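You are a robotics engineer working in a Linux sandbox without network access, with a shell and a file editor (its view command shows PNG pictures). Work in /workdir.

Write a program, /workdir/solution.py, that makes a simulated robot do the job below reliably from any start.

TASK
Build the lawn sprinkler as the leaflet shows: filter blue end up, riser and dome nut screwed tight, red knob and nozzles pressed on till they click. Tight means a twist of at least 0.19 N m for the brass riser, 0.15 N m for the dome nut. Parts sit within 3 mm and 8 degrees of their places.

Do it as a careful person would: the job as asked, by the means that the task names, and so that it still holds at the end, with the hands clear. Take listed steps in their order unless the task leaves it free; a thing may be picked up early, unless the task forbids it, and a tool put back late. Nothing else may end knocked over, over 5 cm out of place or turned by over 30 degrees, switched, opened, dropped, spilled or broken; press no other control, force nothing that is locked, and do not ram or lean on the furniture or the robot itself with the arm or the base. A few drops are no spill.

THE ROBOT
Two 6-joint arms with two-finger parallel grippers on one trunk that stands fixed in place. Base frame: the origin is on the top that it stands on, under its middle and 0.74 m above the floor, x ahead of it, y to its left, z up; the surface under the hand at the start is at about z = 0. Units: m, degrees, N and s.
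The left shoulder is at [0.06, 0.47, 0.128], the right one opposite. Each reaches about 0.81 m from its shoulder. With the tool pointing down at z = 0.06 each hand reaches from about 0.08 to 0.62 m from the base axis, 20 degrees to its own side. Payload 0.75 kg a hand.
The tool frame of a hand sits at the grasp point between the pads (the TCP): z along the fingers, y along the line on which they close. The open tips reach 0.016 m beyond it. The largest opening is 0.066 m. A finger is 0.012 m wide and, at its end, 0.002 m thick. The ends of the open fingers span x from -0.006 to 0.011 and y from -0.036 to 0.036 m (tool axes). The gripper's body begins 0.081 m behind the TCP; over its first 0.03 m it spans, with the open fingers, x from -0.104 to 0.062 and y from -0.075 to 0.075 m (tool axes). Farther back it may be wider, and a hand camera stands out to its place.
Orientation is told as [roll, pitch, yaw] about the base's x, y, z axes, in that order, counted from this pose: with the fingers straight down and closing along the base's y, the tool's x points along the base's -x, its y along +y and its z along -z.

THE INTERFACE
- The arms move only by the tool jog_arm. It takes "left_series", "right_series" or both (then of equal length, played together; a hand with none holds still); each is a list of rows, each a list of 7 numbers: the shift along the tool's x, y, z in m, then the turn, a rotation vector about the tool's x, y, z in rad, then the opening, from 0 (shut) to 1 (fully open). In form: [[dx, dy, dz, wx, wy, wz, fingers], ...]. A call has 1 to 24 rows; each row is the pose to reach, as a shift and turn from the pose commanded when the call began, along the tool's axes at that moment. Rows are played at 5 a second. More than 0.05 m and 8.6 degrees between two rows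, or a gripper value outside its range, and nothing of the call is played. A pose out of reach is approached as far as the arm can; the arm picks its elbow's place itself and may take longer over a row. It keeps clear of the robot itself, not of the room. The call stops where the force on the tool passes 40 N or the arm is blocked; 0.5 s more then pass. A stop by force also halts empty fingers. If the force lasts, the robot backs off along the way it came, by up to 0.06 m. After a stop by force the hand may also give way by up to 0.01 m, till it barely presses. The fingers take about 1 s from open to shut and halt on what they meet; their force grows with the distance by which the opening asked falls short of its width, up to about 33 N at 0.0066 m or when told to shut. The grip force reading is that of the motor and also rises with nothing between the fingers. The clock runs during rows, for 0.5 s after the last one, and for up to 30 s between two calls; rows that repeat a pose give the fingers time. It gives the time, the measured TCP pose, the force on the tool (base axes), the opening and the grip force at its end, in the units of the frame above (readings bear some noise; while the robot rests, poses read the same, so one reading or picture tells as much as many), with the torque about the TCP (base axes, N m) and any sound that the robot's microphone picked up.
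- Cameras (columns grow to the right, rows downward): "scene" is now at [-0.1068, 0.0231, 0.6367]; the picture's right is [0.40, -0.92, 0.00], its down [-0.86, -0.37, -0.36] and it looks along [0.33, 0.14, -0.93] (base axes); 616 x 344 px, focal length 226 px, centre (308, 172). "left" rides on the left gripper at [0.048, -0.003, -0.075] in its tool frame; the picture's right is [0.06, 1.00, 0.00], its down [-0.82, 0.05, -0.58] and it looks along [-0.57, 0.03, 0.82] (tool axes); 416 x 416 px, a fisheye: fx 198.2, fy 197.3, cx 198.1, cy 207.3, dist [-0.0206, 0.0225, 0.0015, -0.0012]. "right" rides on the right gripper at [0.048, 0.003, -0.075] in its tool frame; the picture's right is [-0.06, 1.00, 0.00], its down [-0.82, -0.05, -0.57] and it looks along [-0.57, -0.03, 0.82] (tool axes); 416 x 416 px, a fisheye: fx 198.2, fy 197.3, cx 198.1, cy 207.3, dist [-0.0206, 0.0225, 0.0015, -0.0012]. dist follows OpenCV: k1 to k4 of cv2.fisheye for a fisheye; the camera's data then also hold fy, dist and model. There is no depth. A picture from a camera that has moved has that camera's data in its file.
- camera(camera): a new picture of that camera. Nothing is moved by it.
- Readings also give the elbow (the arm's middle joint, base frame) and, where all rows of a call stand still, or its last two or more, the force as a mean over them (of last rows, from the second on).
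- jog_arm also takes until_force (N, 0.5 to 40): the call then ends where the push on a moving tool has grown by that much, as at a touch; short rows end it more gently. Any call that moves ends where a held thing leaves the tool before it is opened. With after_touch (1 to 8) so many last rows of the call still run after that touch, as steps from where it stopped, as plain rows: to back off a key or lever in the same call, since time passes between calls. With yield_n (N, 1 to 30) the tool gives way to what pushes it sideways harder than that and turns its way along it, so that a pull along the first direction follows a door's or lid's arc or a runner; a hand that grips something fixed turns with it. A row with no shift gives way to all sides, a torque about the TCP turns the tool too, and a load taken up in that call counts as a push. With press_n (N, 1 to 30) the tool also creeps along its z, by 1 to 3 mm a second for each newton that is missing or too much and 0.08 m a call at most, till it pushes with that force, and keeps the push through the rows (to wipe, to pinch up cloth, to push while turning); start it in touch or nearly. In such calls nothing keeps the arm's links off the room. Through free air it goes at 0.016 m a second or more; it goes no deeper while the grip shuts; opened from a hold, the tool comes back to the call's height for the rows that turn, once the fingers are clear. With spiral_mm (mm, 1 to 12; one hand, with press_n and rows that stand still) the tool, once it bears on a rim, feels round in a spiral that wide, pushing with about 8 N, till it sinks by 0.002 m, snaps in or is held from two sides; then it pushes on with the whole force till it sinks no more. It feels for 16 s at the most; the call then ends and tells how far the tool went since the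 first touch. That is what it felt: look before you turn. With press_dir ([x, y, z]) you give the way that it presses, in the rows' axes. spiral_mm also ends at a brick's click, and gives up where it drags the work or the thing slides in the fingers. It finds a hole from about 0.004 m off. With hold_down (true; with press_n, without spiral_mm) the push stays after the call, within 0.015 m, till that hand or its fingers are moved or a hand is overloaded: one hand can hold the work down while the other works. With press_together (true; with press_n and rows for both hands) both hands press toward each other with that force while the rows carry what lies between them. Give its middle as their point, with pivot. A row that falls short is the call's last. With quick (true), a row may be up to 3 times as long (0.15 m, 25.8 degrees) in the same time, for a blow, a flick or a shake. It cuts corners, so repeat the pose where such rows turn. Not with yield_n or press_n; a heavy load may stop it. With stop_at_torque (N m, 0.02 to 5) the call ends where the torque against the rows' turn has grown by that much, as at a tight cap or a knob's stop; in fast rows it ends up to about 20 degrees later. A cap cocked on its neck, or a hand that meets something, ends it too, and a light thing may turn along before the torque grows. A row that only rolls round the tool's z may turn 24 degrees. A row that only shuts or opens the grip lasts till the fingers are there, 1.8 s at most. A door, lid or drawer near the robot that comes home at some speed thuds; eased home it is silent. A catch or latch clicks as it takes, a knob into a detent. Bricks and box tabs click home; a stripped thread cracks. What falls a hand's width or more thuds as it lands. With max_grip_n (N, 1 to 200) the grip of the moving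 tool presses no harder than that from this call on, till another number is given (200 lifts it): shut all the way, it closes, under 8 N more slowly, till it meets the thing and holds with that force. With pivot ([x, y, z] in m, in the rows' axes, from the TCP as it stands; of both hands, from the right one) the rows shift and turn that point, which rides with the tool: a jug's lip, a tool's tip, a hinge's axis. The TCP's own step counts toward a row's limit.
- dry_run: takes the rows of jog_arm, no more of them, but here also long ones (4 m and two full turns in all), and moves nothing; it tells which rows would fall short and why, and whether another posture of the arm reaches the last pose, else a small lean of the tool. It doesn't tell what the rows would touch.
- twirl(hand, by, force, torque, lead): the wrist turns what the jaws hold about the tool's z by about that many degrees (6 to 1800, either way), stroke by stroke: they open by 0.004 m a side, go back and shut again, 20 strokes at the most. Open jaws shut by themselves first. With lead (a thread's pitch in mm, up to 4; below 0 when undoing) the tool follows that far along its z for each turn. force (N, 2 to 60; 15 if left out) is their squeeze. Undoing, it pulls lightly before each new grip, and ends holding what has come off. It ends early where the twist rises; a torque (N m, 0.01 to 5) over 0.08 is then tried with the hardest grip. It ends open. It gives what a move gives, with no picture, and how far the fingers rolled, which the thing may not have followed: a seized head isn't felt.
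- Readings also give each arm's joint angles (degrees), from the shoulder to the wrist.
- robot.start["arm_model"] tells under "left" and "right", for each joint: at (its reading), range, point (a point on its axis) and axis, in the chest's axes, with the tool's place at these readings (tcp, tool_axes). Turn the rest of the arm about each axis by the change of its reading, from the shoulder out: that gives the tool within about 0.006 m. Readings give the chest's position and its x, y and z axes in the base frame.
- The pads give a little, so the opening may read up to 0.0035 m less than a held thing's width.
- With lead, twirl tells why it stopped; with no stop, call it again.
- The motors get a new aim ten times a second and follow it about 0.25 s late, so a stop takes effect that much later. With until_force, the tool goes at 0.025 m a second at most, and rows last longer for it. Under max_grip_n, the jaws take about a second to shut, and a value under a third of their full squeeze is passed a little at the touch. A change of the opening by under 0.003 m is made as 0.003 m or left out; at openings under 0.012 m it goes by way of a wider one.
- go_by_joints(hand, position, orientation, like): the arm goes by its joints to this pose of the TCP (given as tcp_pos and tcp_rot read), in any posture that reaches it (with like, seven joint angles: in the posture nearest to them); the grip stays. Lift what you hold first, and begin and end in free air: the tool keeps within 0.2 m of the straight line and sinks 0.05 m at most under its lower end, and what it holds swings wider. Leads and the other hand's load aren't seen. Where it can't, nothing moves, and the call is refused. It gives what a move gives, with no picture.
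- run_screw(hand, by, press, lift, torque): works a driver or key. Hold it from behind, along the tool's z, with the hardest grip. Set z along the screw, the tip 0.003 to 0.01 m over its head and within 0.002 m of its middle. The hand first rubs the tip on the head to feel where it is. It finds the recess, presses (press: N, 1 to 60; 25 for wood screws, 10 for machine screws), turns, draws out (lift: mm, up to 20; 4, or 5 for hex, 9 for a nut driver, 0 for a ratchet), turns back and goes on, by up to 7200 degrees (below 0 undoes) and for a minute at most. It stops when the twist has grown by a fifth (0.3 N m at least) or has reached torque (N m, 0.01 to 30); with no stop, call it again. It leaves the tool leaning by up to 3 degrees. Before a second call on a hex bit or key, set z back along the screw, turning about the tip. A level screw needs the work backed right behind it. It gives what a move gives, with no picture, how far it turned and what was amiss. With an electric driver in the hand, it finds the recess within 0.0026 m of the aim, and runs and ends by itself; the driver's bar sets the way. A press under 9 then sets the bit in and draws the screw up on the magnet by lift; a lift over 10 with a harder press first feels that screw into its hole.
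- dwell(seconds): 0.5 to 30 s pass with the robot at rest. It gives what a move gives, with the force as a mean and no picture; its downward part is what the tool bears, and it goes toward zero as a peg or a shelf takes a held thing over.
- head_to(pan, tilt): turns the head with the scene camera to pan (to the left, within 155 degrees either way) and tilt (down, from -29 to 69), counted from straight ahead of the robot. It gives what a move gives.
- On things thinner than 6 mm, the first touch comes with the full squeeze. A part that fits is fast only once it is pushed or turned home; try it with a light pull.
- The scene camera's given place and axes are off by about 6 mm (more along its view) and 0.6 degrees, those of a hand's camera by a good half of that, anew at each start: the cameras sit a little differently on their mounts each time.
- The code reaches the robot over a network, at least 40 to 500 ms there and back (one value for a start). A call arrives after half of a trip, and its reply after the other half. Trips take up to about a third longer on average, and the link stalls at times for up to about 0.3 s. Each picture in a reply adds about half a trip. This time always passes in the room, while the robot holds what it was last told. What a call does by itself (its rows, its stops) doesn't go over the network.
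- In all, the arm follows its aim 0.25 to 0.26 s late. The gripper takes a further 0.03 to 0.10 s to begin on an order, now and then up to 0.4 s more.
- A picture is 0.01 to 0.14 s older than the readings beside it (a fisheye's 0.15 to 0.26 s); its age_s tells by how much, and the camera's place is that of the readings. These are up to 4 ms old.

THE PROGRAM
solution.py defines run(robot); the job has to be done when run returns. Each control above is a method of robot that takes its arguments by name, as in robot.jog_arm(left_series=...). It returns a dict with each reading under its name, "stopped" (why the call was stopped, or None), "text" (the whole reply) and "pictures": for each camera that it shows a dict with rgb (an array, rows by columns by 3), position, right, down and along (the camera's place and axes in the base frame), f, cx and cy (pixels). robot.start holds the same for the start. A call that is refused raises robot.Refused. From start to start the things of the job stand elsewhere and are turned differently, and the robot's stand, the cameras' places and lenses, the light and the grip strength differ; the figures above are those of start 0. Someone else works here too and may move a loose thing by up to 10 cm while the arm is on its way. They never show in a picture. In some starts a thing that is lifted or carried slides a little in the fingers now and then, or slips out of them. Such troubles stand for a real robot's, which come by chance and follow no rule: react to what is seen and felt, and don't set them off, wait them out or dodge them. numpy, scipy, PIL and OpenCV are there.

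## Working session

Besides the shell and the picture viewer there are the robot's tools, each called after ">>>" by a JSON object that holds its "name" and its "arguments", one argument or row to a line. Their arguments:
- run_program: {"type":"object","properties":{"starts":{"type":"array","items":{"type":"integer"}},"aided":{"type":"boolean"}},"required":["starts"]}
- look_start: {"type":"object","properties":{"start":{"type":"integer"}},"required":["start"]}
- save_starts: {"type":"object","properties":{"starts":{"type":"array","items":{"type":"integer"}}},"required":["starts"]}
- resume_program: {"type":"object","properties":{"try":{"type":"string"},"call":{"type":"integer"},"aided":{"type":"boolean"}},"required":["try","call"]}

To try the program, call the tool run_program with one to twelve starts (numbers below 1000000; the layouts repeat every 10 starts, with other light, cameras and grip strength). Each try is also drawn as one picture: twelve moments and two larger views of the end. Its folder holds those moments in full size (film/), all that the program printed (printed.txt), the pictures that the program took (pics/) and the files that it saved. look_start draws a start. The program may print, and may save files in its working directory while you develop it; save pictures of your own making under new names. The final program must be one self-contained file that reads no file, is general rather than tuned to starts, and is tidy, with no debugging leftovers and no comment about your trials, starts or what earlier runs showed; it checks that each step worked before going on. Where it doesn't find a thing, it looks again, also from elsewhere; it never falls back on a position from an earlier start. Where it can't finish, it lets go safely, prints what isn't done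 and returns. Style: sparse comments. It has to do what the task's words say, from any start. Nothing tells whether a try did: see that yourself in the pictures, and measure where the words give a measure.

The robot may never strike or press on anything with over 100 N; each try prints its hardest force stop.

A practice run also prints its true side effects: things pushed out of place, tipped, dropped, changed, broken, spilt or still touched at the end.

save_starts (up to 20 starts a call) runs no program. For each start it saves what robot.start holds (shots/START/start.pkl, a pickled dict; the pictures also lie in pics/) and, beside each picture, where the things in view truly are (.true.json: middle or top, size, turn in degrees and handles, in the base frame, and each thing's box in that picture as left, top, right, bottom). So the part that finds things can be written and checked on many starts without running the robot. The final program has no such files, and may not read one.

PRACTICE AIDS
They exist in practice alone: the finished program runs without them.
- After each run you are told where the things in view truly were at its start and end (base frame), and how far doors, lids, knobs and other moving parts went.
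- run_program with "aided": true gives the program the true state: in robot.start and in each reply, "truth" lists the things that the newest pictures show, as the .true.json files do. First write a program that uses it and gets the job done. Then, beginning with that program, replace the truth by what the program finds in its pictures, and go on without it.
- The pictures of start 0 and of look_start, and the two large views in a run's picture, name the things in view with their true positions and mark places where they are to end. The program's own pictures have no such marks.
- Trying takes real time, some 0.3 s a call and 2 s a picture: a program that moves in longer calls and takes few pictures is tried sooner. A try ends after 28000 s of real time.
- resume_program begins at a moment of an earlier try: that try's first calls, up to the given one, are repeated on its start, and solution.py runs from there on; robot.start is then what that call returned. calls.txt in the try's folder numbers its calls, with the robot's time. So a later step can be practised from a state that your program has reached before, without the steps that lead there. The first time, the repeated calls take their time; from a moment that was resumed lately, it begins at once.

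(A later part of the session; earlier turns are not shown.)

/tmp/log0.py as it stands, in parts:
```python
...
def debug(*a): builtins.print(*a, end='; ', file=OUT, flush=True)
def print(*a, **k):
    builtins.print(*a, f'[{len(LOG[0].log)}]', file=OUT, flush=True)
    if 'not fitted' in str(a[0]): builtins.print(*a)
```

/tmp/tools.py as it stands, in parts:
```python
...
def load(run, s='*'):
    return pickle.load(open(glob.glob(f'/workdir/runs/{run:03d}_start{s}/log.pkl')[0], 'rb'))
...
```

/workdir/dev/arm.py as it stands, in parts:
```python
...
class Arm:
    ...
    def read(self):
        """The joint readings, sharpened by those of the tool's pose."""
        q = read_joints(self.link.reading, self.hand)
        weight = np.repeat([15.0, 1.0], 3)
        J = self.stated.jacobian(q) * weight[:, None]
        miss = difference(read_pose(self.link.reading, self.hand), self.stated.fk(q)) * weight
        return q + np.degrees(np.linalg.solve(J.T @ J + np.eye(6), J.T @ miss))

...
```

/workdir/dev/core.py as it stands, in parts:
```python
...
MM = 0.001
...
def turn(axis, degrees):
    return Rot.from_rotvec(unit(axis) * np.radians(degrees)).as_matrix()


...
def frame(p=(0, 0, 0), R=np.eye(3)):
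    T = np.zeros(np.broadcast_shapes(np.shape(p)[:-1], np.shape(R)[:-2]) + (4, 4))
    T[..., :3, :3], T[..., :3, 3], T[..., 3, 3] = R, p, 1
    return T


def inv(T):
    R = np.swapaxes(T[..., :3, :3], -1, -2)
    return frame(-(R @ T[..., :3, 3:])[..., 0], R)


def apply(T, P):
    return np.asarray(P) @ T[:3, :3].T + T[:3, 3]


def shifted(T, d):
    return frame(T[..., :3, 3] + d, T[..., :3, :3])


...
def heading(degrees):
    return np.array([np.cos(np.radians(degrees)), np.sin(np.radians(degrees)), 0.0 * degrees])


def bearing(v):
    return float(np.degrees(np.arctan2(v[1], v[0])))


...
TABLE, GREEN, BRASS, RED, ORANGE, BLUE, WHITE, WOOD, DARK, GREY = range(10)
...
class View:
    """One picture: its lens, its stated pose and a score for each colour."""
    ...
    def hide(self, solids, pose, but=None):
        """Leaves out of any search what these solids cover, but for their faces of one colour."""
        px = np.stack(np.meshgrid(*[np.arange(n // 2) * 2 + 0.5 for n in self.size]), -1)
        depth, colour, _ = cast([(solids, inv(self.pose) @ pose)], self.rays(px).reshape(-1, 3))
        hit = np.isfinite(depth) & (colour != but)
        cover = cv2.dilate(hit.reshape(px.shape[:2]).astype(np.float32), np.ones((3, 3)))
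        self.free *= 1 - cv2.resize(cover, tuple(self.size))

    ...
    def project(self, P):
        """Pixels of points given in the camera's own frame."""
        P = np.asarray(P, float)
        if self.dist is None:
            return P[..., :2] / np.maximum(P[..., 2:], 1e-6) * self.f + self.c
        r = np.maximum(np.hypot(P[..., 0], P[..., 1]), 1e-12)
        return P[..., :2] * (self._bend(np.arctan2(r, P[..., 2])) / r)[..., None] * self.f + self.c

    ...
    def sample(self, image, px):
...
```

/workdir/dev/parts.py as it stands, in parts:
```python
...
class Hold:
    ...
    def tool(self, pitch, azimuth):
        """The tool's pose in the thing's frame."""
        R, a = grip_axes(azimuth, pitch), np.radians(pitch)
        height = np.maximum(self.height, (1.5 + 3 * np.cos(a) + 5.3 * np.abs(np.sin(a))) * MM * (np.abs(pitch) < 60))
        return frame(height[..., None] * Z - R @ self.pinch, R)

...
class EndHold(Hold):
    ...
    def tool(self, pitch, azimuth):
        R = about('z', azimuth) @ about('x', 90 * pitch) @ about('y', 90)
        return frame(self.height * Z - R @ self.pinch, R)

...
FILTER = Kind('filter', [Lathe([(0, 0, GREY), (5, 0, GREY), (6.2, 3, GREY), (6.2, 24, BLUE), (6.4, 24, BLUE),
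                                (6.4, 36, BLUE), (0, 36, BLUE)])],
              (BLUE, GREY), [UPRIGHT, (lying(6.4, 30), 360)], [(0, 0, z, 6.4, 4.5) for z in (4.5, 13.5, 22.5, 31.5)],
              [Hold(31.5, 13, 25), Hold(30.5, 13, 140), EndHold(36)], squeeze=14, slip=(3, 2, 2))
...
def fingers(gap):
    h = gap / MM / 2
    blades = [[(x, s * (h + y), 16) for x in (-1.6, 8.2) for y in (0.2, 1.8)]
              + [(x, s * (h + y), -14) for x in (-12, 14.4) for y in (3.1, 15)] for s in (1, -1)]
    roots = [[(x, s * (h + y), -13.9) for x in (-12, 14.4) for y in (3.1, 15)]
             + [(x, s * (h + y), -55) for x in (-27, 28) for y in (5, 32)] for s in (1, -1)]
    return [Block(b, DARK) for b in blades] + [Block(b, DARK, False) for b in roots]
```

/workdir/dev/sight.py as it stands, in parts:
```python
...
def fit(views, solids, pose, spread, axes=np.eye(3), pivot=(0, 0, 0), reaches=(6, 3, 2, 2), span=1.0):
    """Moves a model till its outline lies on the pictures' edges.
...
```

View /tmp/a.png

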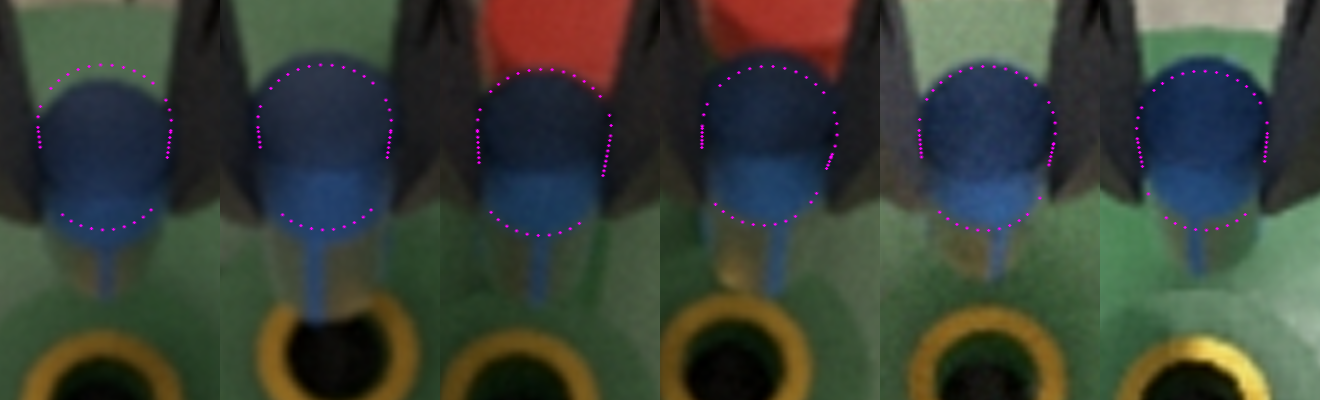

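```bash
cd /workdir/dev; export PYTHONPATH=$PYTHONPATH:.; python3 - <<'E'
import re, glob, collections, numpy as np
out = []; lat = collections.defaultdict(list)
for f in sorted(glob.glob('/workdir/runs/04[2-9]_start*/debug.txt') + glob.glob('/workdir/runs/0[56]*_start*/debug.txt')):
    s = open(f).read()
    for m in re.finditer(r'take (filter|bush|rotor|red knob|riser|dome nut) (?:(?!take).)*', s, re.S):
        v = [(k[0], np.array(x.split(), float)) for k, x in re.findall(r'(left|felt) \[([-0-9. ]+)\]', m.group(0)) if len(x.split()) == 3]
        if v: lat[m.group(1)].append(np.hypot(*v[-1][1][:2]))
        if v and m.group(1) == 'filter': out.append(''.join(f'{k}{x[2]:.0f}' + (f'({np.hypot(*x[:2]):.0f})' if np.hypot(*x[:2]) > 2.5 else '') for k, x in v))
print(collections.Counter(out)); print({k: np.sort(v)[-4:].round(1).tolist() for k, v in lat.items()})
E
cat > w8.py <<'E'
from tools import *
C = pickle.load(open('filt.pkl', 'rb'))
def pic(f):
    d = json.load(open(f'/workdir/runs/{f}.json')); d['rgb'] = cv2.imread(f'/workdir/runs/{f}.png')[:, :, ::-1]; return d
R = np.array([[-0.06, 1, 0], [-0.82, -0.05, -0.57], [-0.57, -0.03, 0.82]]).T
mount = frame([0.048, 0.003, -0.075], Rot.from_matrix(R).as_matrix())
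items = [dict(pic=pic(f'065_start202/pics/{n}_right'), mount=mount, gap=0.0115, was=inv(FILTER.final.tool(0.0, 0.0)), dir=str(n)) for n in (263, 311)] + C
def rib_end(view, pose):
    T = inv(view.pose) @ pose
    ribs = 6 * heading(bearing(inv(T)[:3, 3]) + np.arange(-54, 55, 6)).T
    P = (ribs[:, None] + np.r_[-6:-1, 2:7][:, None] * Z) * MM
    rgb = view.sample(view.rgb, view.project(apply(T, P.reshape(-1, 3)))).reshape(len(ribs), 2, -1, 3).mean(2)
    blue = (rgb[..., 2] - rgb[..., :2].max(-1)) / (rgb.max(-1) + 20)
    return (np.minimum(blue[:, 1], 0.15) - blue[:, 0]).max(), blue
line = []
for o in items:
    v = View(o['pic']); v.pose = o['mount']; v.clutter = [(fingers(o['gap']), inv(o['mount']))]; v.hide(fingers(o['gap']), np.eye(4))
    pivot = 0.0315 * Z; point = apply(o['was'], pivot); res = []
    S = np.arange(-24, 25, 2)
    cap = fit([v], FILTER.solids, o['was'], (3, 0.4, 2, 0.7, 0.3, 3), pivot=pivot, reaches=(6, 4, 3, 2, 2)).pose; point = apply(cap, pivot)
    for s in S:
        pose = frame(point, turn(Y, s)) @ shifted(cap, -point); T = inv(v.pose) @ pose
        ribs = 6 * heading(bearing(inv(T)[:3, 3]) + np.arange(-54, 55, 6)).T
        P = (ribs[:, None] + np.r_[-7:-1, 2:8][:, None] * Z) * MM
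        b = v.sample(v.colour[..., BLUE], v.project(apply(T, P.reshape(-1, 3)))).reshape(len(ribs), 2, -1).mean(2)
        res.append((b[:, 1] - b[:, 0].max()).max())
    res = np.array(res); k = res.argmax()
    t = '' if 'truth' not in o else f"/{o['truth']['tilt']}"
    line.append(f"{o['dir'][-3:]}:{S[k]},{res[k]:.2f}{t}")
print(*line)
E
python3 w8.py; grep -n "BLUE" core.py
```

```text
Counter({'l0': 19, 'l-0': 14, 'l-1': 10, 'l12': 2, 'l26f-3(3)': 1, 'l25f1': 1, 'l26f19(5)l20f0': 1, 'l25f-2': 1, 'l25f9(3)': 1, 'l21f-3': 1, 'l13': 1, 'l25f14(6)': 1, 'l17f-3': 1, 'l26f2': 1, 'l25f-2(3)': 1, 'l22f20l22f18l21f19(3)l21f5(3)': 1, 'l18f-2': 1, 'l1': 1, 'l14l0': 1, 'l21f-2': 1})
{'red knob': [1.0, 1.0, 1.2, 1.2], 'filter': [3.1, 3.3, 3.4, 6.1], 'riser': [3.0, 3.1, 4.0, 5.6], 'bush': [1.6, 2.2, 3.3, 4.2], 'rotor': [1.4, 1.4, 2.7, 3.2], 'dome nut': [2.8, 2.9, 3.7, 4.9]}
263:-4,0.38 311:6,0.83 t25:0,0.43/1 t31:-10,0.20/1 t32:-2,0.39/0 t33:-12,0.26/1 t34:-2,0.73/0 t37:-2,0.32/0 t39:8,0.25/1 t46:-2,0.72/0 t40:-4,0.34/0 t41:4,0.20/1 t42:-2,0.50/0 t43:-2,0.59/1 t45:-18,0.36/0 t47:-14,0.50/0 t48:0,0.93/1 t49:4,0.30/0 t49:-12,0.24/0 t49:4,0.33/2 t50:0,0.44/0 t53:0,0.82/1 t56:-10,0.23/0 t57:-2,0.88/0 t58:-2,0.35/0 t59:-2,0.44/0 t60:-20,0.27/0 t61:4,0.21/0 t61:4,0.28/2 t61:6,0.15/1 t62:-12,0.60/0 t64:-2,0.70/0 t59:6,0.27/1 t65:-18,0.28/0 t66:-2,0.65/0 t66:-2,0.59/1 t67:-6,0.26/1 t68:0,0.83/0 t69:4,0.32/1 t70:-2,0.25/0 t66:-2,0.60/0 t76:-2,0.69/0 104:-2,0.55/1 101:-10,0.24/0 130:-2,0.36/1 132:-2,0.51/1 133:-2,0.77/0 134:-2,0.73/0 134:6,0.73/9 134:8,0.79/11 134:8,0.89/10 135:-2,0.30/1 136:-2,0.50/0 137:-4,0.45/1 138:-2,0.75/1 139:6,0.21/0 120:4,0.20/0 124:-2,0.86/0 132:-2,0.59/1 133:0,0.74/0 135:-18,0.36/0 138:-2,0.77/0 165:-16,0.33/1 166:-2,0.38/0 175:-2,0.19/0 179:-10,0.26/1 179:6,0.31/1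 170:-16,0.20/1 175:-16,0.40/0 179:4,0.23/1
83:TABLE, GREEN, BRASS, RED, ORANGE, BLUE, WHITE, WOOD, DARK, GREY = range(10)
133:        s[..., BLUE] = ramp(-gb, 0.18, 0.45) * ramp(-rg, 0.02, 0.2)
```

```bash
cd /workdir; cmp solution.py dev/final_v7.txt && echo same; wc -l solution.py; ls dev | head -100
```

```text
same
2402 solution.py
arm.py
arm0.py
b1.py
b2.py
bak10
bak12
bak13
bak14
bak15
base0.py
c1.py
c2.py
c3.py
carry.py
core.py
corpus.py
dbg.sh
e.py
e1.py
e10.py
e11.py
e12.py
e13.py
e14.py
e15.py
e2.py
e3.py
e4.py
e5.py
e6.py
e7.py
e8.py
e9.py
ed.py
filt.pkl
final.sh
final_v2.txt
final_v3.txt
final_v4.txt
final_v5.txt
final_v6.txt
final_v7.txt
gauge.py
hands.py
hands_old.py
head.py
ih2.py
inh.py
inhand.pkl
inhlib.py
inhset.py
job.py
job_old.py
jumps.py
kin.py
lagv.py
layouts.pkl
lint.py
log0.py
main.py
mc.py
mc2.py
mc3.py
mc4.py
mc5.py
mc6.py
mc7.py
mc8.py
mk.sh
moved.py
moved2.py
n1.py
n2.py
n3.py
n4.py
n5.py
notes.py
notes2.py
nuts.pkl
nutset.py
nz.py
ov.py
parts.py
pics.py
pics2.py
plan.py
pv.py
q1.py
q2.py
q3.py
q4.py
q5.py
r1.py
r2.py
r3.py
r4.py
regress.py
replay.py
resume.py
rf.py
```

```bash
cd /workdir/dev; cat parts.py; cat job.py
```

```text
# ---------------------------------------------------------------- the things

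class Stance:
    """A way of resting on the table, with points that show the thing and points beside it."""

    def __init__(self, solids, colours, pose, period, cell):
        self.pose, self.period, self.cell = pose, period, cell * MM
        extent = max(np.linalg.norm(apply(pose @ s.T, s.centre)[:2]) + s.reach for s in solids) + 0.015
        pitch = self.cell / 3
        line = np.arange(-extent, extent, pitch)
        grid = np.stack(np.meshgrid(line, line, [0.0]), -1).reshape(-1, 3)
        depth, colour, _ = cast([(solids, shifted(pose, -10 * Z))], unit(grid - 10 * Z))
        solid = np.isfinite(depth).reshape(len(line), -1)
        grid[:, 2] = np.where(solid.ravel(), 10 - depth, 0)
        grid[:, 2] = np.maximum(grid[:, 2] - 0.003, 0.7 * grid[:, 2])
        self.marks = []
        for c in (c for c in colours if c in colour):
            own = (colour == c).reshape(solid.shape)
            core = cv2.distanceTransform(own.astype(np.uint8), cv2.DIST_L2, 3).ravel() * pitch
            inner = grid[core > min(0.002, 0.6 * core.max())]
            away = cv2.distanceTransform((~own).astype(np.uint8), cv2.DIST_L2, 3).ravel() * pitch
            outer = grid[(away > 1.3 * self.cell) & (away < 2.6 * self.cell)] * [1, 1, 0] + 0.7 * inner[:, 2].mean() * Z
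            self.marks.append((c, scatter(inner, 36), scatter(outer, 36)))
        inner = self.marks[0][1]
        self.core = inner[np.argsort(np.linalg.norm(inner[:, :2], axis=1))[:4]]


def scatter(points, count):
    chosen, far = [0], np.full(len(points), np.inf)
    while len(chosen) < min(count, len(points)):
        far = np.minimum(far, np.linalg.norm(points[:, :2] - points[chosen[-1], :2], axis=1))
        chosen.append(far.argmax())
    return points[chosen]


def lying(radius, middle, droop=0.0):
    return frame(radius * MM * Z, turn(Y, 90 + droop)) @ frame(-middle * MM * Z)


PITCHES = (0, 5, 10, 17, 25, 35, 40, 45, 55, 70, 90, 110, 130, 140)


class Hold:
    """A way of pinching a thing: how far up its axis, how wide it is there, how far the hand may lean from it."""

    def __init__(self, height, width, lean, azimuths=range(0, 360, 10), centred=False, least=0, risk=0.0):
        self.height, self.width, self.azimuths = height * MM, width * MM, np.array(azimuths, float)
        self.pitches = np.array([s * p for p in PITCHES if least <= p <= lean for s in ((1, -1) if p else (1,))], float)
        self.pinch, self.risk = np.array([0 if centred else 2.7, 0, 13]) * MM, risk
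        self.ways = np.array(list(product(self.pitches, self.azimuths)))

    def tool(self, pitch, azimuth):
        """The tool's pose in the thing's frame."""
        R, a = grip_axes(azimuth, pitch), np.radians(pitch)
        height = np.maximum(self.height, (1.5 + 3 * np.cos(a) + 5.3 * np.abs(np.sin(a))) * MM * (np.abs(pitch) < 60))
        return frame(height[..., None] * Z - R @ self.pinch, R)

    def level(self, pitch):
        """The same, on the side that is up when the thing lies."""
        return self.tool(pitch, 180.0 * (pitch < 0))


class EndHold(Hold):
    """Pinching a lying thing from end to end; the sign of the pitch tells which way round."""

    def __init__(self, length):
        super().__init__(length / 2, length, 0, risk=1.5)
        self.pitches = np.array([1.0, -1.0])

    def tool(self, pitch, azimuth):
        R = about('z', azimuth) @ about('x', 90 * pitch) @ about('y', 90)
        return frame(self.height * Z - R @ self.pinch, R)

    def level(self, pitch):
        return self.tool(pitch, 0.0)


class SideHold(Hold):
    """Pinching a thing off its axis."""

    def __init__(self, place, *how):
        super().__init__(*how)
        self.place = place * MM

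    def tool(self, pitch, azimuth):
        return shifted(super().tool(pitch, azimuth), self.place)


class Kind:
    """A sort of thing. Its frame has z along its axis, from the lower end; sizes are in mm.

    `bulk` lists cylinders (x, y, z, radius, half height) that fill it. It is fitted in the first of its `holds` and
    moved about in the others. `slip` is how far it may be seen to shift in the fingers: across, along and in degrees.
    `flips` are the turns that hardly change its outline, `details` small solids that show how it has swivelled
    in the fingers. With its `edges` (a point, the way that it faces, a cost) it can sweep other things along.
    Once it has been handled, it is looked for as its `fallen` kind. `wobble` is how far it may tilt where it lies."""

    wobble = 0.01

    def __init__(self, name, solids, colours, rests, bulk, holds=(None,), squeeze=200, cell=3.0, faint=0.45,
                 slip=(4, 4, 10), proper=None, flips=(), details=(), edges=()):
        self.name, self.solids, self.colours, self.rests, self.cell = name, solids, colours, rests, cell
        self.bulk, self.final, self.holds, self.squeeze = np.array(bulk, float) * MM, holds[0], holds[1:], squeeze
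        self.faint, self.slip, self.proper, self.fallen, self.flips = faint, slip, proper or self, self, flips
        self.close_up, self.swivels, self.edges = [*solids, *details], (0, -30, 30) if details else (0,), edges
        self.stops = [np.eye(4)] + [pose for pose, _ in rests if abs(pose[2, 2]) < 0.5]
        self.middle = Z * ((self.bulk[:, 2] + self.bulk[:, 4]).max() / 2)

    @cached_property
    def stances(self):
        return [Stance(self.solids, self.colours, pose, period, self.cell) for pose, period in self.rests]

    def doubles(self, pose):
        return [pose @ flip for flip in self.flips]

    def play(self, pose):
        """How far it may be tilted about either level axis, in degrees."""
        return [0.01 if pose[2, 2] > 0.9 else self.wobble] * 2


class Tumbler(Kind):
    """A round thing that may lie at any tilt, and whose colour does not tell which way it points."""

    wobble = 15

    def doubles(self, pose):
        middle = apply(pose, self.middle)
        return [frame(middle, turn(Z, a)) @ shifted(pose, -middle) for a in range(45, 360, 45)]


def prism(radius, z0, z1, sides):
    return [radius * heading(360 * (k + 0.5) / sides) + z * Z for k in range(sides) for z in (z0, z1)]


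def box(xs, ys, zs):
    return [(x, y, z) for x in xs for y in ys for z in zs]


UPRIGHT = (np.eye(4), 0)
STEM = np.array([62.3, 0, 0])
BARBS = [68 * heading(a) for a in (0, 120, 240)]

FOOT = Kind('foot', [
    Lathe([(0, 0, GREEN), (85, 0, GREEN), (85, 6.2, GREEN), (21, 24, GREEN), (21, 34, GREEN), (10.6, 34, GREEN),
           (10.6, 45.5, BRASS), (7.05, 45.5, DARK), (7.05, 20, DARK), (0, 20, DARK)]),
    Lathe([(10, 15, GREEN), (10, 95.6, ORANGE), (12.8, 95.6, ORANGE), (12.8, 104, ORANGE), (7.8, 104, ORANGE),
           (7.8, 127, ORANGE), (0, 127, ORANGE)], (0, 0, 16.8), X),
    Lathe([(11, 10, GREEN), (11, 34.4, GREEN), (2.9, 34.4, GREEN), (2.9, 39, BRASS), (2.9, 44, BRASS),
           (0, 44, BRASS)], STEM)],
    (GREEN, ORANGE), [(np.eye(4), 360)],
    [(0, 0, 3, 85, 3), (0, 0, 30, 21, 4), (0, 0, 40, 11, 6), (62, 0, 28, 11, 6.5), (62, 0, 39, 3, 5)]
    + [(x, 0, 17, 10.5, 10) for x in (28, 42, 76, 88)] + [(x, 0, 17, 13, 13) for x in (101, 116)],
    [Hold(41, 21, 45)], cell=7)
KNOB = Kind('red knob', [Lathe([(0, 0, RED), (15, 0, RED), (15, 14.5, RED), (13.6, 16, RED), (0, 16, RED)])],
            (RED,), [UPRIGHT, (lying(15, 8), 360)], [(0, 0, 8, 15, 8)],
            [Hold(7.5, 30, 25), Hold(7.5, 30, 140), EndHold(16)], cell=4)
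FILTER = Kind('filter', [Lathe([(0, 0, GREY), (5, 0, GREY), (6.2, 3, GREY), (6.2, 24, BLUE), (6.4, 24, BLUE),
                                (6.4, 36, BLUE), (0, 36, BLUE)])],
              (BLUE, GREY), [UPRIGHT, (lying(6.4, 30), 360)], [(0, 0, z, 6.4, 4.5) for z in (4.5, 13.5, 22.5, 31.5)],
              [Hold(31.5, 13, 25), Hold(30.5, 13, 140), EndHold(36)], squeeze=14, slip=(3, 2, 2))
RISER = Kind('riser', [
    Block(prism(18.25, 0, 25.8, 6), BRASS),
    Lathe([(15.7, 25, BRASS), (15.7, 28.7, BRASS), (8.4, 34.7, BRASS), (8.4, 58, BRASS), (12.8, 58, BRASS),
           (12.8, 59.8, BRASS), (4.63, 59.8, BRASS), (4.63, 104, BRASS), (3.7, 104, BRASS), (3.7, 112, BRASS),
           (2.7, 113, BRASS), (0, 113, BRASS)])],
    (BRASS,), [(lying(14.1, 45, 6), 360), (np.eye(4), 60)],
    [(0, 0, 7, 17, 7), (0, 0, 22, 17, 8), (0, 0, 37, 8.5, 7), (0, 0, 51, 8.5, 7), (0, 0, 59, 12, 2)]
    + [(0, 0, z, 4.3, 5) for z in (67, 77, 87, 97, 108)],
    [Hold(22.5, 32, 0, range(30, 360, 60), True), Hold(18, 36, 140, range(0, 360, 30)),
     Hold(44, 17, 90, range(0, 360, 30), least=70, risk=1.5)], cell=4)
BUSH = Kind('bush', [Lathe([(5.2, 0, WHITE), (12, 0, TABLE), (12, 8, WHITE), (5.2, 8, TABLE), (5.2, 0, TABLE)])],
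            (WHITE,), [(frame(14 * MM * Z), 0), UPRIGHT], [(0, 0, 4, 12, 4)],
            [Hold(4.8, 24, 20), Hold(4.8, 24, 140)], faint=0.12, slip=(3, 2, 3))
ROTOR = Kind('rotor', [Lathe([(0, 0, BRASS), (16, 0, BRASS), (16, 28, BRASS), (4.6, 28, DARK), (4.6, 1, DARK),
                              (0, 1, DARK)])]
             + [Lathe([(3.55, 10, BRASS), (3.55, 64, BRASS)], (0, 0, 5.8), b) for b in BARBS]
             + [Lathe([(0, 5, BRASS), (3.6, 5, BRASS), (3.6, 20, BRASS), (7.9, 20, BRASS), (7.9, 23.8, BRASS),
                       (3.05, 23.8, BRASS), (3.05, 31.6, BRASS), (0, 31.6, BRASS)], b) for b in BARBS],
             (BRASS,), [(np.eye(4), 120)],
             [(0, 0, 14, 16, 14)] + [(*(f * b[:2]), z, r, h) for b in BARBS for f, z, r, h in (
                 (0.35, 6, 6, 3.5), (0.55, 6, 6, 3.5), (0.75, 6, 6, 3.5), (1, 13, 8, 11), (1, 28, 3, 4))],
             [Hold(19, 32, 25), Hold(19, 32, 55)], cell=4,
             edges=[(reach * heading(a) + 3.5 * heading(a + side), a + side, (reach + abs(side)) / 10)
                    for a, side, reach in product((0, 120, 240), (80, -80, 95, -95), (50, 61))])
HUB = Hold(19, 32, 0, centred=True)
DOME = [(13.8, 11, BRASS), (13, 15.1, BRASS), (10.6, 18.7, BRASS), (6.9, 21.4, BRASS), (2.4, 22.8, BRASS),
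        (0, 23, BRASS)]
# The nut's wall mirrors the table while it stands, so its outline is no exact guide then.
NUT = Kind('dome nut', [Lathe(DOME), Lathe([(0, 0, BRASS), (13.8, 0, BRASS), DOME[0]], traced=False)],
           (BRASS,), [UPRIGHT], [(0, 0, 7, 14.2, 7), (0, 0, 18, 11, 5)],
           [Hold(6.5, 28.4, 0, centred=True), Hold(6.5, 28.4, 55)], cell=4, slip=(1, 3, 1))
NUT.fallen = Tumbler(
    'dome nut', [Lathe([(0, 0, BRASS), (14, 0, BRASS), (14, 11, BRASS)] + DOME[1:])], (BRASS,),
    [UPRIGHT, (lying(13.9, 9.2), 360), (lying(13.9, 9.2, 55), 360)], [(0, 0, 11.5, 14.2, 11.5)],
    [NUT.final, Hold(6.5, 28.4, 140), EndHold(23)], cell=4, proper=NUT)
NOZZLE = Kind('nozzle', [Lathe([(0, 0, ORANGE), (7.9, 0, ORANGE), (7.9, 15, ORANGE), (4.8, 21, ORANGE),
                                (0, 21, ORANGE)])],
              (ORANGE,), [(lying(8, 10), 360), UPRIGHT], [(0, 0, 5, 8, 5), (0, 0, 15.5, 8, 5.5)],
              [Hold(8.5, 16, 25), Hold(8.5, 16, 140), EndHold(21)], flips=[frame(21 * MM * Z, turn(X, 180))],
              details=[Lathe([(1.2, 21.02, DARK), (0, 21.02, DARK)])])
POSTS = [np.array([x, 0, 14]) for x in (2, 51.5)]
PLANK = [Block(box((-75, 75), (-22, 22), (0, 6)), WOOD), Block(box((-75, -31), (-22, 22), (0, 20)), WOOD)]
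RINGS = [Lathe([(5.5, 0, TABLE), (11.7, 0, TABLE), (11.7, 7.7, WHITE), (5.5, 7.7, WHITE)], p) for p in POSTS]
BOARD, BARE_BOARD = (
    Kind('board', solids, colours, [(np.eye(4), 360)],
         [(x, y, 3, 13, 3) for x in range(-20, 70, 21) for y in (-11, 11)]
         + [(x, y, 10, 13, 10) for x in (-64, -42) for y in (-11, 11)] + [(p[0], 0, 10, 9, 7) for p in POSTS],
         [None, SideHold(-53 * X, 15, 44, 55, range(0, 360, 90))], cell=4, faint=0.35, flips=[frame(R=turn(Z, 180))],
         edges=[(x * X + 22 * heading(a), a, x / 40) for x in (10, 35, 56) for a in (90, -90)] + [(75 * X, 0, 2)])
    for solids, colours in ((PLANK + RINGS, (WOOD, WHITE)), (PLANK, (WOOD,))))

# The leaflet leans on a stand that faces its own x; the ellipses are its green drawings.
EASEL = np.array([[0.098, 0.0], [-0.058, 0.268], [-0.098, 0.0]])
EASEL_HALF = 0.211
DRAWINGS = np.array([[-159, 222, 38, 19], [-72, 201, 28, 13], [45, 200, 40, 13], [144, 201, 22, 11],
                     [-57, 114, 20, 9], [-159, 27, 18, 9], [-34, 31, 28, 13], [114, 50, 30, 33]]) * MM


def fingers(gap):
    h = gap / MM / 2
    blades = [[(x, s * (h + y), 16) for x in (-1.6, 8.2) for y in (0.2, 1.8)]
              + [(x, s * (h + y), -14) for x in (-12, 14.4) for y in (3.1, 15)] for s in (1, -1)]
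    roots = [[(x, s * (h + y), -13.9) for x in (-12, 14.4) for y in (3.1, 15)]
             + [(x, s * (h + y), -55) for x in (-27, 28) for y in (5, 32)] for s in (1, -1)]
    return [Block(b, DARK) for b in blades] + [Block(b, DARK, False) for b in roots]


# ---------------------------------------------------------------- the job

# Heights are in mm in the frame of a part's base: of its `seat`, of the `mouth` that it has to find and of where it has
# surely `entered`. What lies within `span` of the mouth shows where that is.
# A screwed part draws itself down by `travel`, and is turned till the twist reads `torque`.
Step = namedtuple('Step', 'kind base seat mouth entered span finish travel torque', defaults=(0, 0))
STEPS = [Step(KNOB, FOOT, STEM + 36 * Z, 44, 40, 12, 'press'),
         Step(FILTER, FOOT, 22 * Z, 45.5, 38, 14, 'lay'),
         Step(RISER, FOOT, 34 * Z, 45.5, 42.5, 18, 'screw', 5.3, 0.36),
         Step(BUSH, RISER, 60 * Z, 113, 98, 25, 'lay'),
         Step(ROTOR, RISER, 68 * Z, 113, 98, 25, 'lay'),
         Step(BUSH, ROTOR, 28 * Z, 45, 35, 30, 'lay'),
         Step(NUT, RISER, 105.5 * Z, 113, 117, 12, 'screw', 7, 0.29)] + [
    Step(NOZZLE, ROTOR, barb + 23.8 * Z, 31.6, None, 16, 'slip_on') for barb in BARBS]
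FOOT_RIM = np.array([85 * heading(a) for a in range(0, 360, 15)] + box((100, 127), (-12, 12), (0,))) * MM
LEAD = 1.35 * MM
TRIALS = np.array([(0, 0, 0), (0, 0, 0), (0, 1, 0), (0, -1, 0), (1.2, 0, 0), (-1.2, 0, 0)]) * MM


class Job:
    def __init__(self, link, room, scout):
        self.link, self.room, self.scout = link, room, scout
        self.hands, self.foot = Handler(link, room, scout), room.things[0]
        self.dragged = np.zeros(3)

    def base(self, step):
        return self.room.first(step.base)

    def built(self):
        return [t for t in self.room.things if t is self.foot or t.fitted]

    def seat(self, step):
        return frame(apply(self.base(step).pose, step.seat * MM))

    def outward(self, step):
        return self.base(step).pose[:3, :3] @ turn(Z, bearing(step.seat))

    def approach(self, step, T):
        """Tool poses: at the seat, over it, and a little aside, where the camera sees past the held part."""
        over = shifted(T, (step.mouth - step.seat[2] + (20 if step.kind is RISER else 10)) * MM * Z)
        return T, over, shifted(over, 0.002 * Z - unit(T[..., :3, 0] * [1, 1, 0]) * (step.kind.final.width / 2 + 0.011))

    def better_place(self):
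        """A place near its first one where the foot should stand for the screwed parts to be within reach."""
< truncated lines 274-334 >
...Jaws that close along the spoke keep a barb from swivelling its nozzle."""
        hold = step.kind.final
        across = (step.kind is NOZZLE) * (self.outward(step)[:, 0] @ heading(hold.azimuths)) ** 2
        return self.hands.grips(thing, self.seat(step), hold, partial(self.approach, step), 4, 0.6 * across)

    def present(self, step, thing):
        """Holds a part beside its seat. Returns the arm and the tool's axes for fitting it."""
        fittings = self.fittings(step, thing)
        if not fittings:
            raise Trouble(f'no hand can fit the {step.kind.name}')
        grip = self.hands.fetch(thing, fittings)
        arm, axes = grip.arm, grip_axes(grip.azimuth, grip.pitch)
        self.room.go(arm, arm.chain.ik(self.approach(step, carrying(arm, self.seat(step), axes))[2]), 0.015)
        return arm, axes

    def lower(self, step, arm, axes, trial):
        """Sights the seat, brings the part down on it, off by `trial` outward and sideways, and returns that place."""
        view = arm.look()
        self.hands.measure_load(arm, view)
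        if angle(axes @ arm.grasp[:3, 2], Z) > ASKEW:
            raise Trouble(f'the {step.kind.name} sits askew in the fingers')
        seat, tip = self.sight_seat(step, view), arm.grasp[:3, 3]
        seat = shifted(seat, self.outward(step) @ (trial - 2.6 * MM * X * (step.kind is NOZZLE)))
        T = frame(seat[:3, 3] - axes @ tip, axes) if step.finish == 'screw' else carrying(arm, seat, axes)
        gate = shifted(self.approach(step, T)[1], -0.007 * Z)
        for _ in range(3):
            arm.glide(shifted(gate, 0.013 * Z), 0.008)
            arm.close_in(gate, tip, patience=0.008)
            if np.linalg.norm((arm.end - seat[:3, 3])[:2]) < 0.7 * MM:
                break
        debug('gate', ((arm.end - seat[:3, 3]) / MM).round(1)[:2])
        self.hands.check_grip(arm)
        left = arm.close_in(T, tip)
        debug('left', ((arm.end - seat[:3, 3]) / MM).round(1))
        if step.finish == 'screw' and left < 1.5 * MM:
            raise Trouble(f'the {step.kind.name} met no thread')
        return seat[:3, 3]

    def lay(self, step, arm, seat):
        """Feels for the hole if the part is caught on the rim. Like each step's `finish`, tells whether it went on."""
        def height():
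            return (arm.end - seat)[2] / MM + step.seat[2]

        if height() > min(step.entered, step.mouth - 3):
            arm.feel(8)
            debug('felt', ((arm.end - seat) / MM).round(1))
        arm.push(0)
        self.hands.check_grip(arm)
        return height() < step.entered

    def drive_home(self, arm, going):
        """Pushes harder and harder till the part clicks, as long as `going` holds for the force."""
        for force in (9, 13, 17, 21, 25, 30):
            if not self.link.clicks:
                arm.push(force)
                debug(force, round(arm.end[2] / MM, 1), self.link.clicks)
                if not going(force):
                    break
        arm.push(0)
        return self.link.clicks > 0

    def press(self, step, arm, seat):
        return self.lay(step, arm, seat) and self.drive_home(arm, lambda force: True)

    def slip_on(self, step, arm, seat):
        """Slides a nozzle outward over its barb till it catches, and presses it on.

        The rotor rocks and spins freely, so a barb that is met squarely is knocked aside."""
        def outward():
            return (arm.end - self.foot.pose[:3, 3]) * [1, 1, 0]

        def gone():
            return np.array([np.linalg.norm(outward()), -arm.end[2]]) / MM - start

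        def going(force):
            out, down = gone()
            return abs(out - trail[-1]) < 2.5 and (force - 7) / 5 < down < 12

        start = 0
        arm.push(5)
        start, trail = gone(), [0, 0]
        for _ in range(22):
            arm.nudge((unit(outward()) - np.clip(-0.6 * gone()[1], 0.1, 0.6) * Z) * MM)
            trail.append(gone()[0])
            debug(f'{gone()[0]:.1f},{gone()[1]:.1f}')
            if trail[-1] > 7.5:
                break
            if trail[-1] > 1.8 and trail[-1] - trail[-3] < 0.35:
                if self.drive_home(arm, going) or gone()[1] > 3:
                    break
                arm.push(5)
                trail += [0, 0]
        return self.link.clicks > 0

    def sweep(self, arm, spare=SPARE):
        """How far the hand is free to roll back and on."""
        rolls = np.arange(-330, 331, 5.0)
        Q = arm.q + rolls[:, None] * arm.chain.sense * np.eye(6)[5]
        barred = rolls[(np.abs(Q[:, 5]) > 158) | (self.room.clearance(arm, Q, arm.gap + spare, arm.load) < 0.002)]
        return min(0, barred[barred < 0].max(initial=-330) + 5), max(0, barred[barred > 0].min(initial=330) - 5)

    def screw(self, step, arm, seat):
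        """Turning off the axis also raises the twist, so a part counts as tight only when a second grip finds it so."""
        if not self.lay(step, arm, seat):
            return False
        hold, arm.load.base = step.kind.final, self.base(step)
        end, tight = np.r_[arm.end[:2], seat[2] + step.travel * MM], 0
        for stroke in range(24):
            force, start = 4 if stroke % 8 > 1 else 8, arm.read[5]
            arm.push(force)
            try:
                arm.roll(self.sweep(arm)[1], 8, stop_at_torque=0.12)
                tight = 0
            except Halt:
                tight += self.tighten(step, arm)
            if tight == 2:
                return True
            self.hands.check_grip(arm, 3 * MM)
            end[:2] = (end[:2] + arm.end[:2]) / 2
            end[2] = max(seat[2], end[2] - LEAD * abs(arm.read[5] - start) / 360)
            debug('r', int(abs(arm.read[5] - start)), round((arm.end - seat)[2] / MM, 1))
            self.regrip(arm, hold, end + hold.height * Z)
        raise Trouble(f'the {step.kind.name} does not get tight')

    def regrip(self, arm, hold, point):
        """Lets go of a screwed part, rolls back and pinches it again at a point of its axis."""
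        wide = hold.width + 2 * SPARE - 0.004
        arm.push(0)
        arm.grip(wide)
        arm.roll(-60 * (-self.sweep(arm, 0.003)[0] // 60), 16, 2)
        for attempt in range(3):
            if attempt:
                arm.grip(wide)
            arm.centre(point, hold.pinch, (1, 1, 1))
            arm.grip(0)
            if abs(apply(arm.pose, hold.pinch) - point)[2] < 3 * MM:
                break
        arm.grasp = inv(hold.tool(0.0, hold.azimuths[0]))
        self.hands.check_grip(arm, 3 * MM)

    def tighten(self, step, arm):
        """Turns on by a few degrees at a time, holding the foot down. Tells whether the part is tight.

        It is also once the fingers keep slipping at a twist well over the one asked for."""
        arm.push(15)
        twists = [0.0] * 8
        while len(twists) < 33 and self.sweep(arm)[1] >= 5:
            arm.roll(np.clip(12 * (step.torque - arm.torque), 1, 4), 4, 3)
            debug(f'{arm.read[5]:.0f}:{arm.torque:.2f}')
            twists.append(arm.torque)
            if arm.torque > step.torque or min(twists[-8:]) > 0.75 * step.torque:
                arm.push(0)
                return True
        return False

    def inspect(self, step, thing):
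        """Looks from the side how far over its seat a part sits; infinite if it is not there."""
        view = self.scout.peer(apply(self.seat(step), step.kind.middle), steepness=0.6)
        seat = frame(self.sight_seat(step, view)[:3, 3], turn(Z, bearing(thing.pose[:3, 0])))
        view, best, rise = self.scout.singling_out([thing], view), 0.25, np.inf
        for height in np.arange(0, step.mouth - step.seat[2] + 4, 4) * MM:
            guess = shifted(seat, height * Z)
            pose, quality = fit([view], step.kind.solids, guess, (0.7, 0.7, 3, 1, 1, 10), reaches=(4, 3, 2, 2))[:2]
            merit = quality * showing(view, step.kind.solids, pose, step.kind.colours[0])
            if step.kind is BUSH and merit < 0.3:  # in the shade, white may be darker than the table
                pose, merit = guess, 0.65 * hiding(view, BUSH.solids, guess, BRASS)
            self.link.robot.note(tag='mark', quality=quality, count=0, pose=pose, was=seat, kind='confirm ' + step.kind.name, shown=merit)
            if merit > best:
                best, rise = merit + 0.1, (pose - seat)[2, 3]
                thing.pose = frame(self.seat(step)[:3, 3] + rise * Z, turn(Z, bearing(pose[:3, 0])))
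        thing.base = self.base(step) if rise < np.inf else None
        debug('rise', round(rise / MM, 1), round(best - 0.1, 2))
        return rise

    def put_on(self, step, thing):
        """Works a part home, and returns the arm that still holds it."""
        finish = getattr(self, step.finish)
        if thing.part_of(self.foot):
            grip = self.hands.easiest(thing, step.kind.final, route=partial(self.approach, step))
            self.hands.take(thing, grip)
            self.link.clicks = 0
            if finish(step, grip.arm, np.r_[thing.pose[:2, 3], self.seat(step)[2, 3]]):
                return grip.arm
            thing.base = None
        else:
            arm, axes = self.present(step, thing)
            for trial in TRIALS:
                self.link.clicks = 0
                if finish(step, arm, self.lower(step, arm, axes, trial)):
                    thing.base = self.base(step)
                    return arm
                for T in self.approach(step, carrying(arm, self.seat(step), axes))[1:]:
                    arm.glide(T, 0.008)
        raise Trouble(f'the {step.kind.name} does not go on')

    def fit_part(self, step, thing):
        if step.kind is NOZZLE and not thing.base:
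            self.spin_rotor(step, thing)
        arm = self.put_on(step, thing)
        self.hands.withdraw(arm)
        show(arm, step.kind.name.split()[-1], 'foot')
        if step.finish in ('lay', 'screw') and self.inspect(step, thing) > 3.5 * MM:
            raise Trouble(f'the {step.kind.name} is not home')
        thing.pose, thing.fitted = frame(self.seat(step)[:3, 3], turn(Z, bearing(thing.pose[:3, 0]))), True

    def recover(self, thing, step):
        """Frees the hands and finds out afresh where the sprinkler and a part are."""
        for arm in self.room.arms:
            self.hands.withdraw(arm)
        self.scout.locate(self.foot)
        for arm in self.room.arms:
            if arm.load:
                self.hands.put_away(arm)
        for other in self.room.things[1:]:
            if other in self.hands.tried and other is not thing and not other.fitted:
                self.scout.locate(other)
        near = step and np.linalg.norm(thing.middle[:2] - self.seat(step)[:2, 3]) < 0.025
        if thing is not self.foot and not (near and self.inspect(step, thing) < np.inf):
            self.scout.locate(thing)

    def persist(self, action, thing, step=None, attempts=4):
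        """Tries an action till it works, and tells whether it did."""
        for attempt in range(attempts):
            self.hands.doubt = 0.4 * np.clip(attempt - 1, 0, 5)
            try:
                if attempt:
                    self.recover(thing, step)
                self.hands.tried.clear()
                action()
                return True
            except (Trouble, ValueError) as trouble:
                print(trouble)
        return False

    def place_foot(self):
        for _ in range(3):
            place = self.better_place()
            if place is None:
                return
            debug('drag', (place - self.foot.pose[:3, 3])[:2] / MM, self.dragged[:2] / MM)
            grip = self.hands.easiest(self.foot, FOOT.final)
            self.hands.take(self.foot, grip)
            start = self.foot.pose[:3, 3]
            try:
                grip.arm.glide(shifted(grip.arm.pose, place - start), 0.005)
                grip.arm.centre(place, grip.arm.grasp[:3, 3])
                grip.arm.push(0)
            finally:
                self.hands.withdraw(grip.arm)
                self.scout.locate(self.foot)
                self.dragged = self.dragged + self.foot.pose[:3, 3] - start

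    def bring_out(self, thing):
        """Moves a part that would be hemmed in or out of reach by the time that its turn comes."""
        self.hands.draw_near(thing)
        with self.room.as_if_built():
            hemmed = self.hands.effort(thing)
        if hemmed < self.hands.effort(thing) + 1.5:
            return
        grip = self.hands.easiest(thing)
        self.hands.pick(thing, grip)
        with self.room.as_if_built():
            self.hands.put_away(grip.arm)

    def spin_rotor(self, step, nozzle):
        """Turns the rotor by its hub as long as a barb is hard to get at."""
        rotor, spins = self.base(step), np.arange(-180, 180, 30)
        for _ in range(4):
            pose, costs = rotor.pose, 4.0 * (spins != 0) + np.abs(spins) / 90
            for k, spin in enumerate(spins):
                self.room.move(rotor, pose @ frame(R=turn(Z, -spin)))
                costs[k] += min([grip.cost for grip in self.fittings(step, nozzle).values()] + [99])
            self.room.move(rotor, pose)
            debug('spin', np.round(costs).astype(int))
            if not spins[costs.argmin()]:
                return
            grip = self.hands.easiest(rotor, HUB)
            self.hands.take(rotor, grip)
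            spin = np.clip(spins[costs.argmin()], *self.sweep(grip.arm))
            grip.arm.roll(spin, 5, 3)
            self.room.move(rotor, rotor.pose @ frame(R=turn(Z, -spin)))
            self.hands.withdraw(grip.arm)
            self.sight_seat(step, grip.arm.look())

    def return_board(self):
        board = self.room.first(BOARD, BARE_BOARD)
        if not self.persist(partial(self.hands.take_home, board), board):
            print('the board is not back in its place')

    def prepare(self):
        self.persist(self.place_foot, self.foot)
        for thing in self.room.things:
            if thing.kind in (NUT, NOZZLE):
                self.persist(partial(self.bring_out, thing), thing)
                self.return_board()

    def do(self, step):
        if step.base is FOOT:
            self.persist(self.place_foot, self.foot)
        loose = [t for t in self.room.things if t.kind.proper is step.kind and not t.fitted]
        thing = min(loose, key=self.hands.effort)
        self.persist(partial(self.fit_part, step, thing), thing, step, 12)
        self.return_board()
        print(f'the {step.kind.name} is in place' if thing.fitted else f'the {step.kind.name} could not be fitted')
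        return thing.fitted

    def leave(self):
        """Sets down what is still held and takes the hands away."""
        for arm in self.room.arms:
            with suppress(Trouble):
                self.hands.withdraw(arm)
                if arm.load:
                    self.hands.put_away(arm)
            with suppress(Trouble):
                self.room.park(arm)
```

```bash
cd /workdir/dev; sed -n 95,175p job.py
```

```text
        if self.base(STEPS[-1]).fitted:
            self.sight_rotor(view)
        view, solids = self.assembly(view)
        mouth = apply(inv(self.foot.pose) @ self.base(step).pose, np.r_[step.seat[:2], step.mouth] * MM)
        pose = fit([view], solids, self.foot.pose, (2, 2, 0.7, 0.5, 0.5, 2), reaches=(3, 2, 2)).pose
        found = fit([view], solids, pose, (1.5, 1.5, 0.5, 0.1, 0.1, 0.1), pivot=mouth, reaches=(4, 3, 2, 2),
                    span=step.span * MM)
        self.link.robot.note(tag='mark', quality=found.quality, count=found.count, pose=found.pose @ frame(mouth), was=self.foot.pose @ frame(mouth), kind=step.kind.name, whole=pose @ frame(mouth))
        pose = found.pose if found.quality > 0.5 and found.count > 12 else pose
        return frame(apply(pose, mouth) - (step.mouth - step.seat[2]) * MM * Z)

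    def fittings(self, step, thing):
        """The grips that can fit a part. Jaws that close along the spoke keep a barb from swivelling its nozzle."""
        hold = step.kind.final
        across = (step.kind is NOZZLE) * (self.outward(step)[:, 0] @ heading(hold.azimuths)) ** 2
        return self.hands.grips(thing, self.seat(step), hold, partial(self.approach, step), 4, 0.6 * across)

    def present(self, step, thing):
        """Holds a part beside its seat. Returns the arm and the tool's axes for fitting it."""
        fittings = self.fittings(step, thing)
        if not fittings:
            raise Trouble(f'no hand can fit the {step.kind.name}')
        grip = self.hands.fetch(thing, fittings)
        arm, axes = grip.arm, grip_axes(grip.azimuth, grip.pitch)
        self.room.go(arm, arm.chain.ik(self.approach(step, carrying(arm, self.seat(step), axes))[2]), 0.015)
        return arm, axes

    def lower(self, step, arm, axes, trial):
        """Sights the seat, brings the part down on it, off by `trial` outward and sideways, and returns that place."""
        view = arm.look()
        self.hands.measure_load(arm, view)
        if angle(axes @ arm.grasp[:3, 2], Z) > ASKEW:
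            raise Trouble(f'the {step.kind.name} sits askew in the fingers')
        seat, tip = self.sight_seat(step, view), arm.grasp[:3, 3]
        seat = shifted(seat, self.outward(step) @ (trial - 2.6 * MM * X * (step.kind is NOZZLE)))
        T = frame(seat[:3, 3] - axes @ tip, axes) if step.finish == 'screw' else carrying(arm, seat, axes)
        gate = shifted(self.approach(step, T)[1], -0.007 * Z)
        for _ in range(3):
            arm.glide(shifted(gate, 0.013 * Z), 0.008)
            arm.close_in(gate, tip, patience=0.008)
            if np.linalg.norm((arm.end - seat[:3, 3])[:2]) < 0.7 * MM:
                break
        debug('gate', ((arm.end - seat[:3, 3]) / MM).round(1)[:2])
        self.hands.check_grip(arm)
        left = arm.close_in(T, tip)
        debug('left', ((arm.end - seat[:3, 3]) / MM).round(1))
        if step.finish == 'screw' and left < 1.5 * MM:
            raise Trouble(f'the {step.kind.name} met no thread')
        return seat[:3, 3]

    def lay(self, step, arm, seat):
        """Feels for the hole if the part is caught on the rim. Like each step's `finish`, tells whether it went on."""
        def height():
            return (arm.end - seat)[2] / MM + step.seat[2]

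        if height() > min(step.entered, step.mouth - 3):
            arm.feel(8)
            debug('felt', ((arm.end - seat) / MM).round(1))
        arm.push(0)
        self.hands.check_grip(arm)
        return height() < step.entered

    def drive_home(self, arm, going):
        """Pushes harder and harder till the part clicks, as long as `going` holds for the force."""
        for force in (9, 13, 17, 21, 25, 30):
            if not self.link.clicks:
                arm.push(force)
                debug(force, round(arm.end[2] / MM, 1), self.link.clicks)
                if not going(force):
                    break
        arm.push(0)
        return self.link.clicks > 0

    def press(self, step, arm, seat):
        return self.lay(step, arm, seat) and self.drive_home(arm, lambda force: True)

    def slip_on(self, step, arm, seat):
        """Slides a nozzle outward over its barb till it catches, and presses it on.

        The rotor rocks and spins freely, so a barb that is met squarely is knocked aside."""
        def outward():
```

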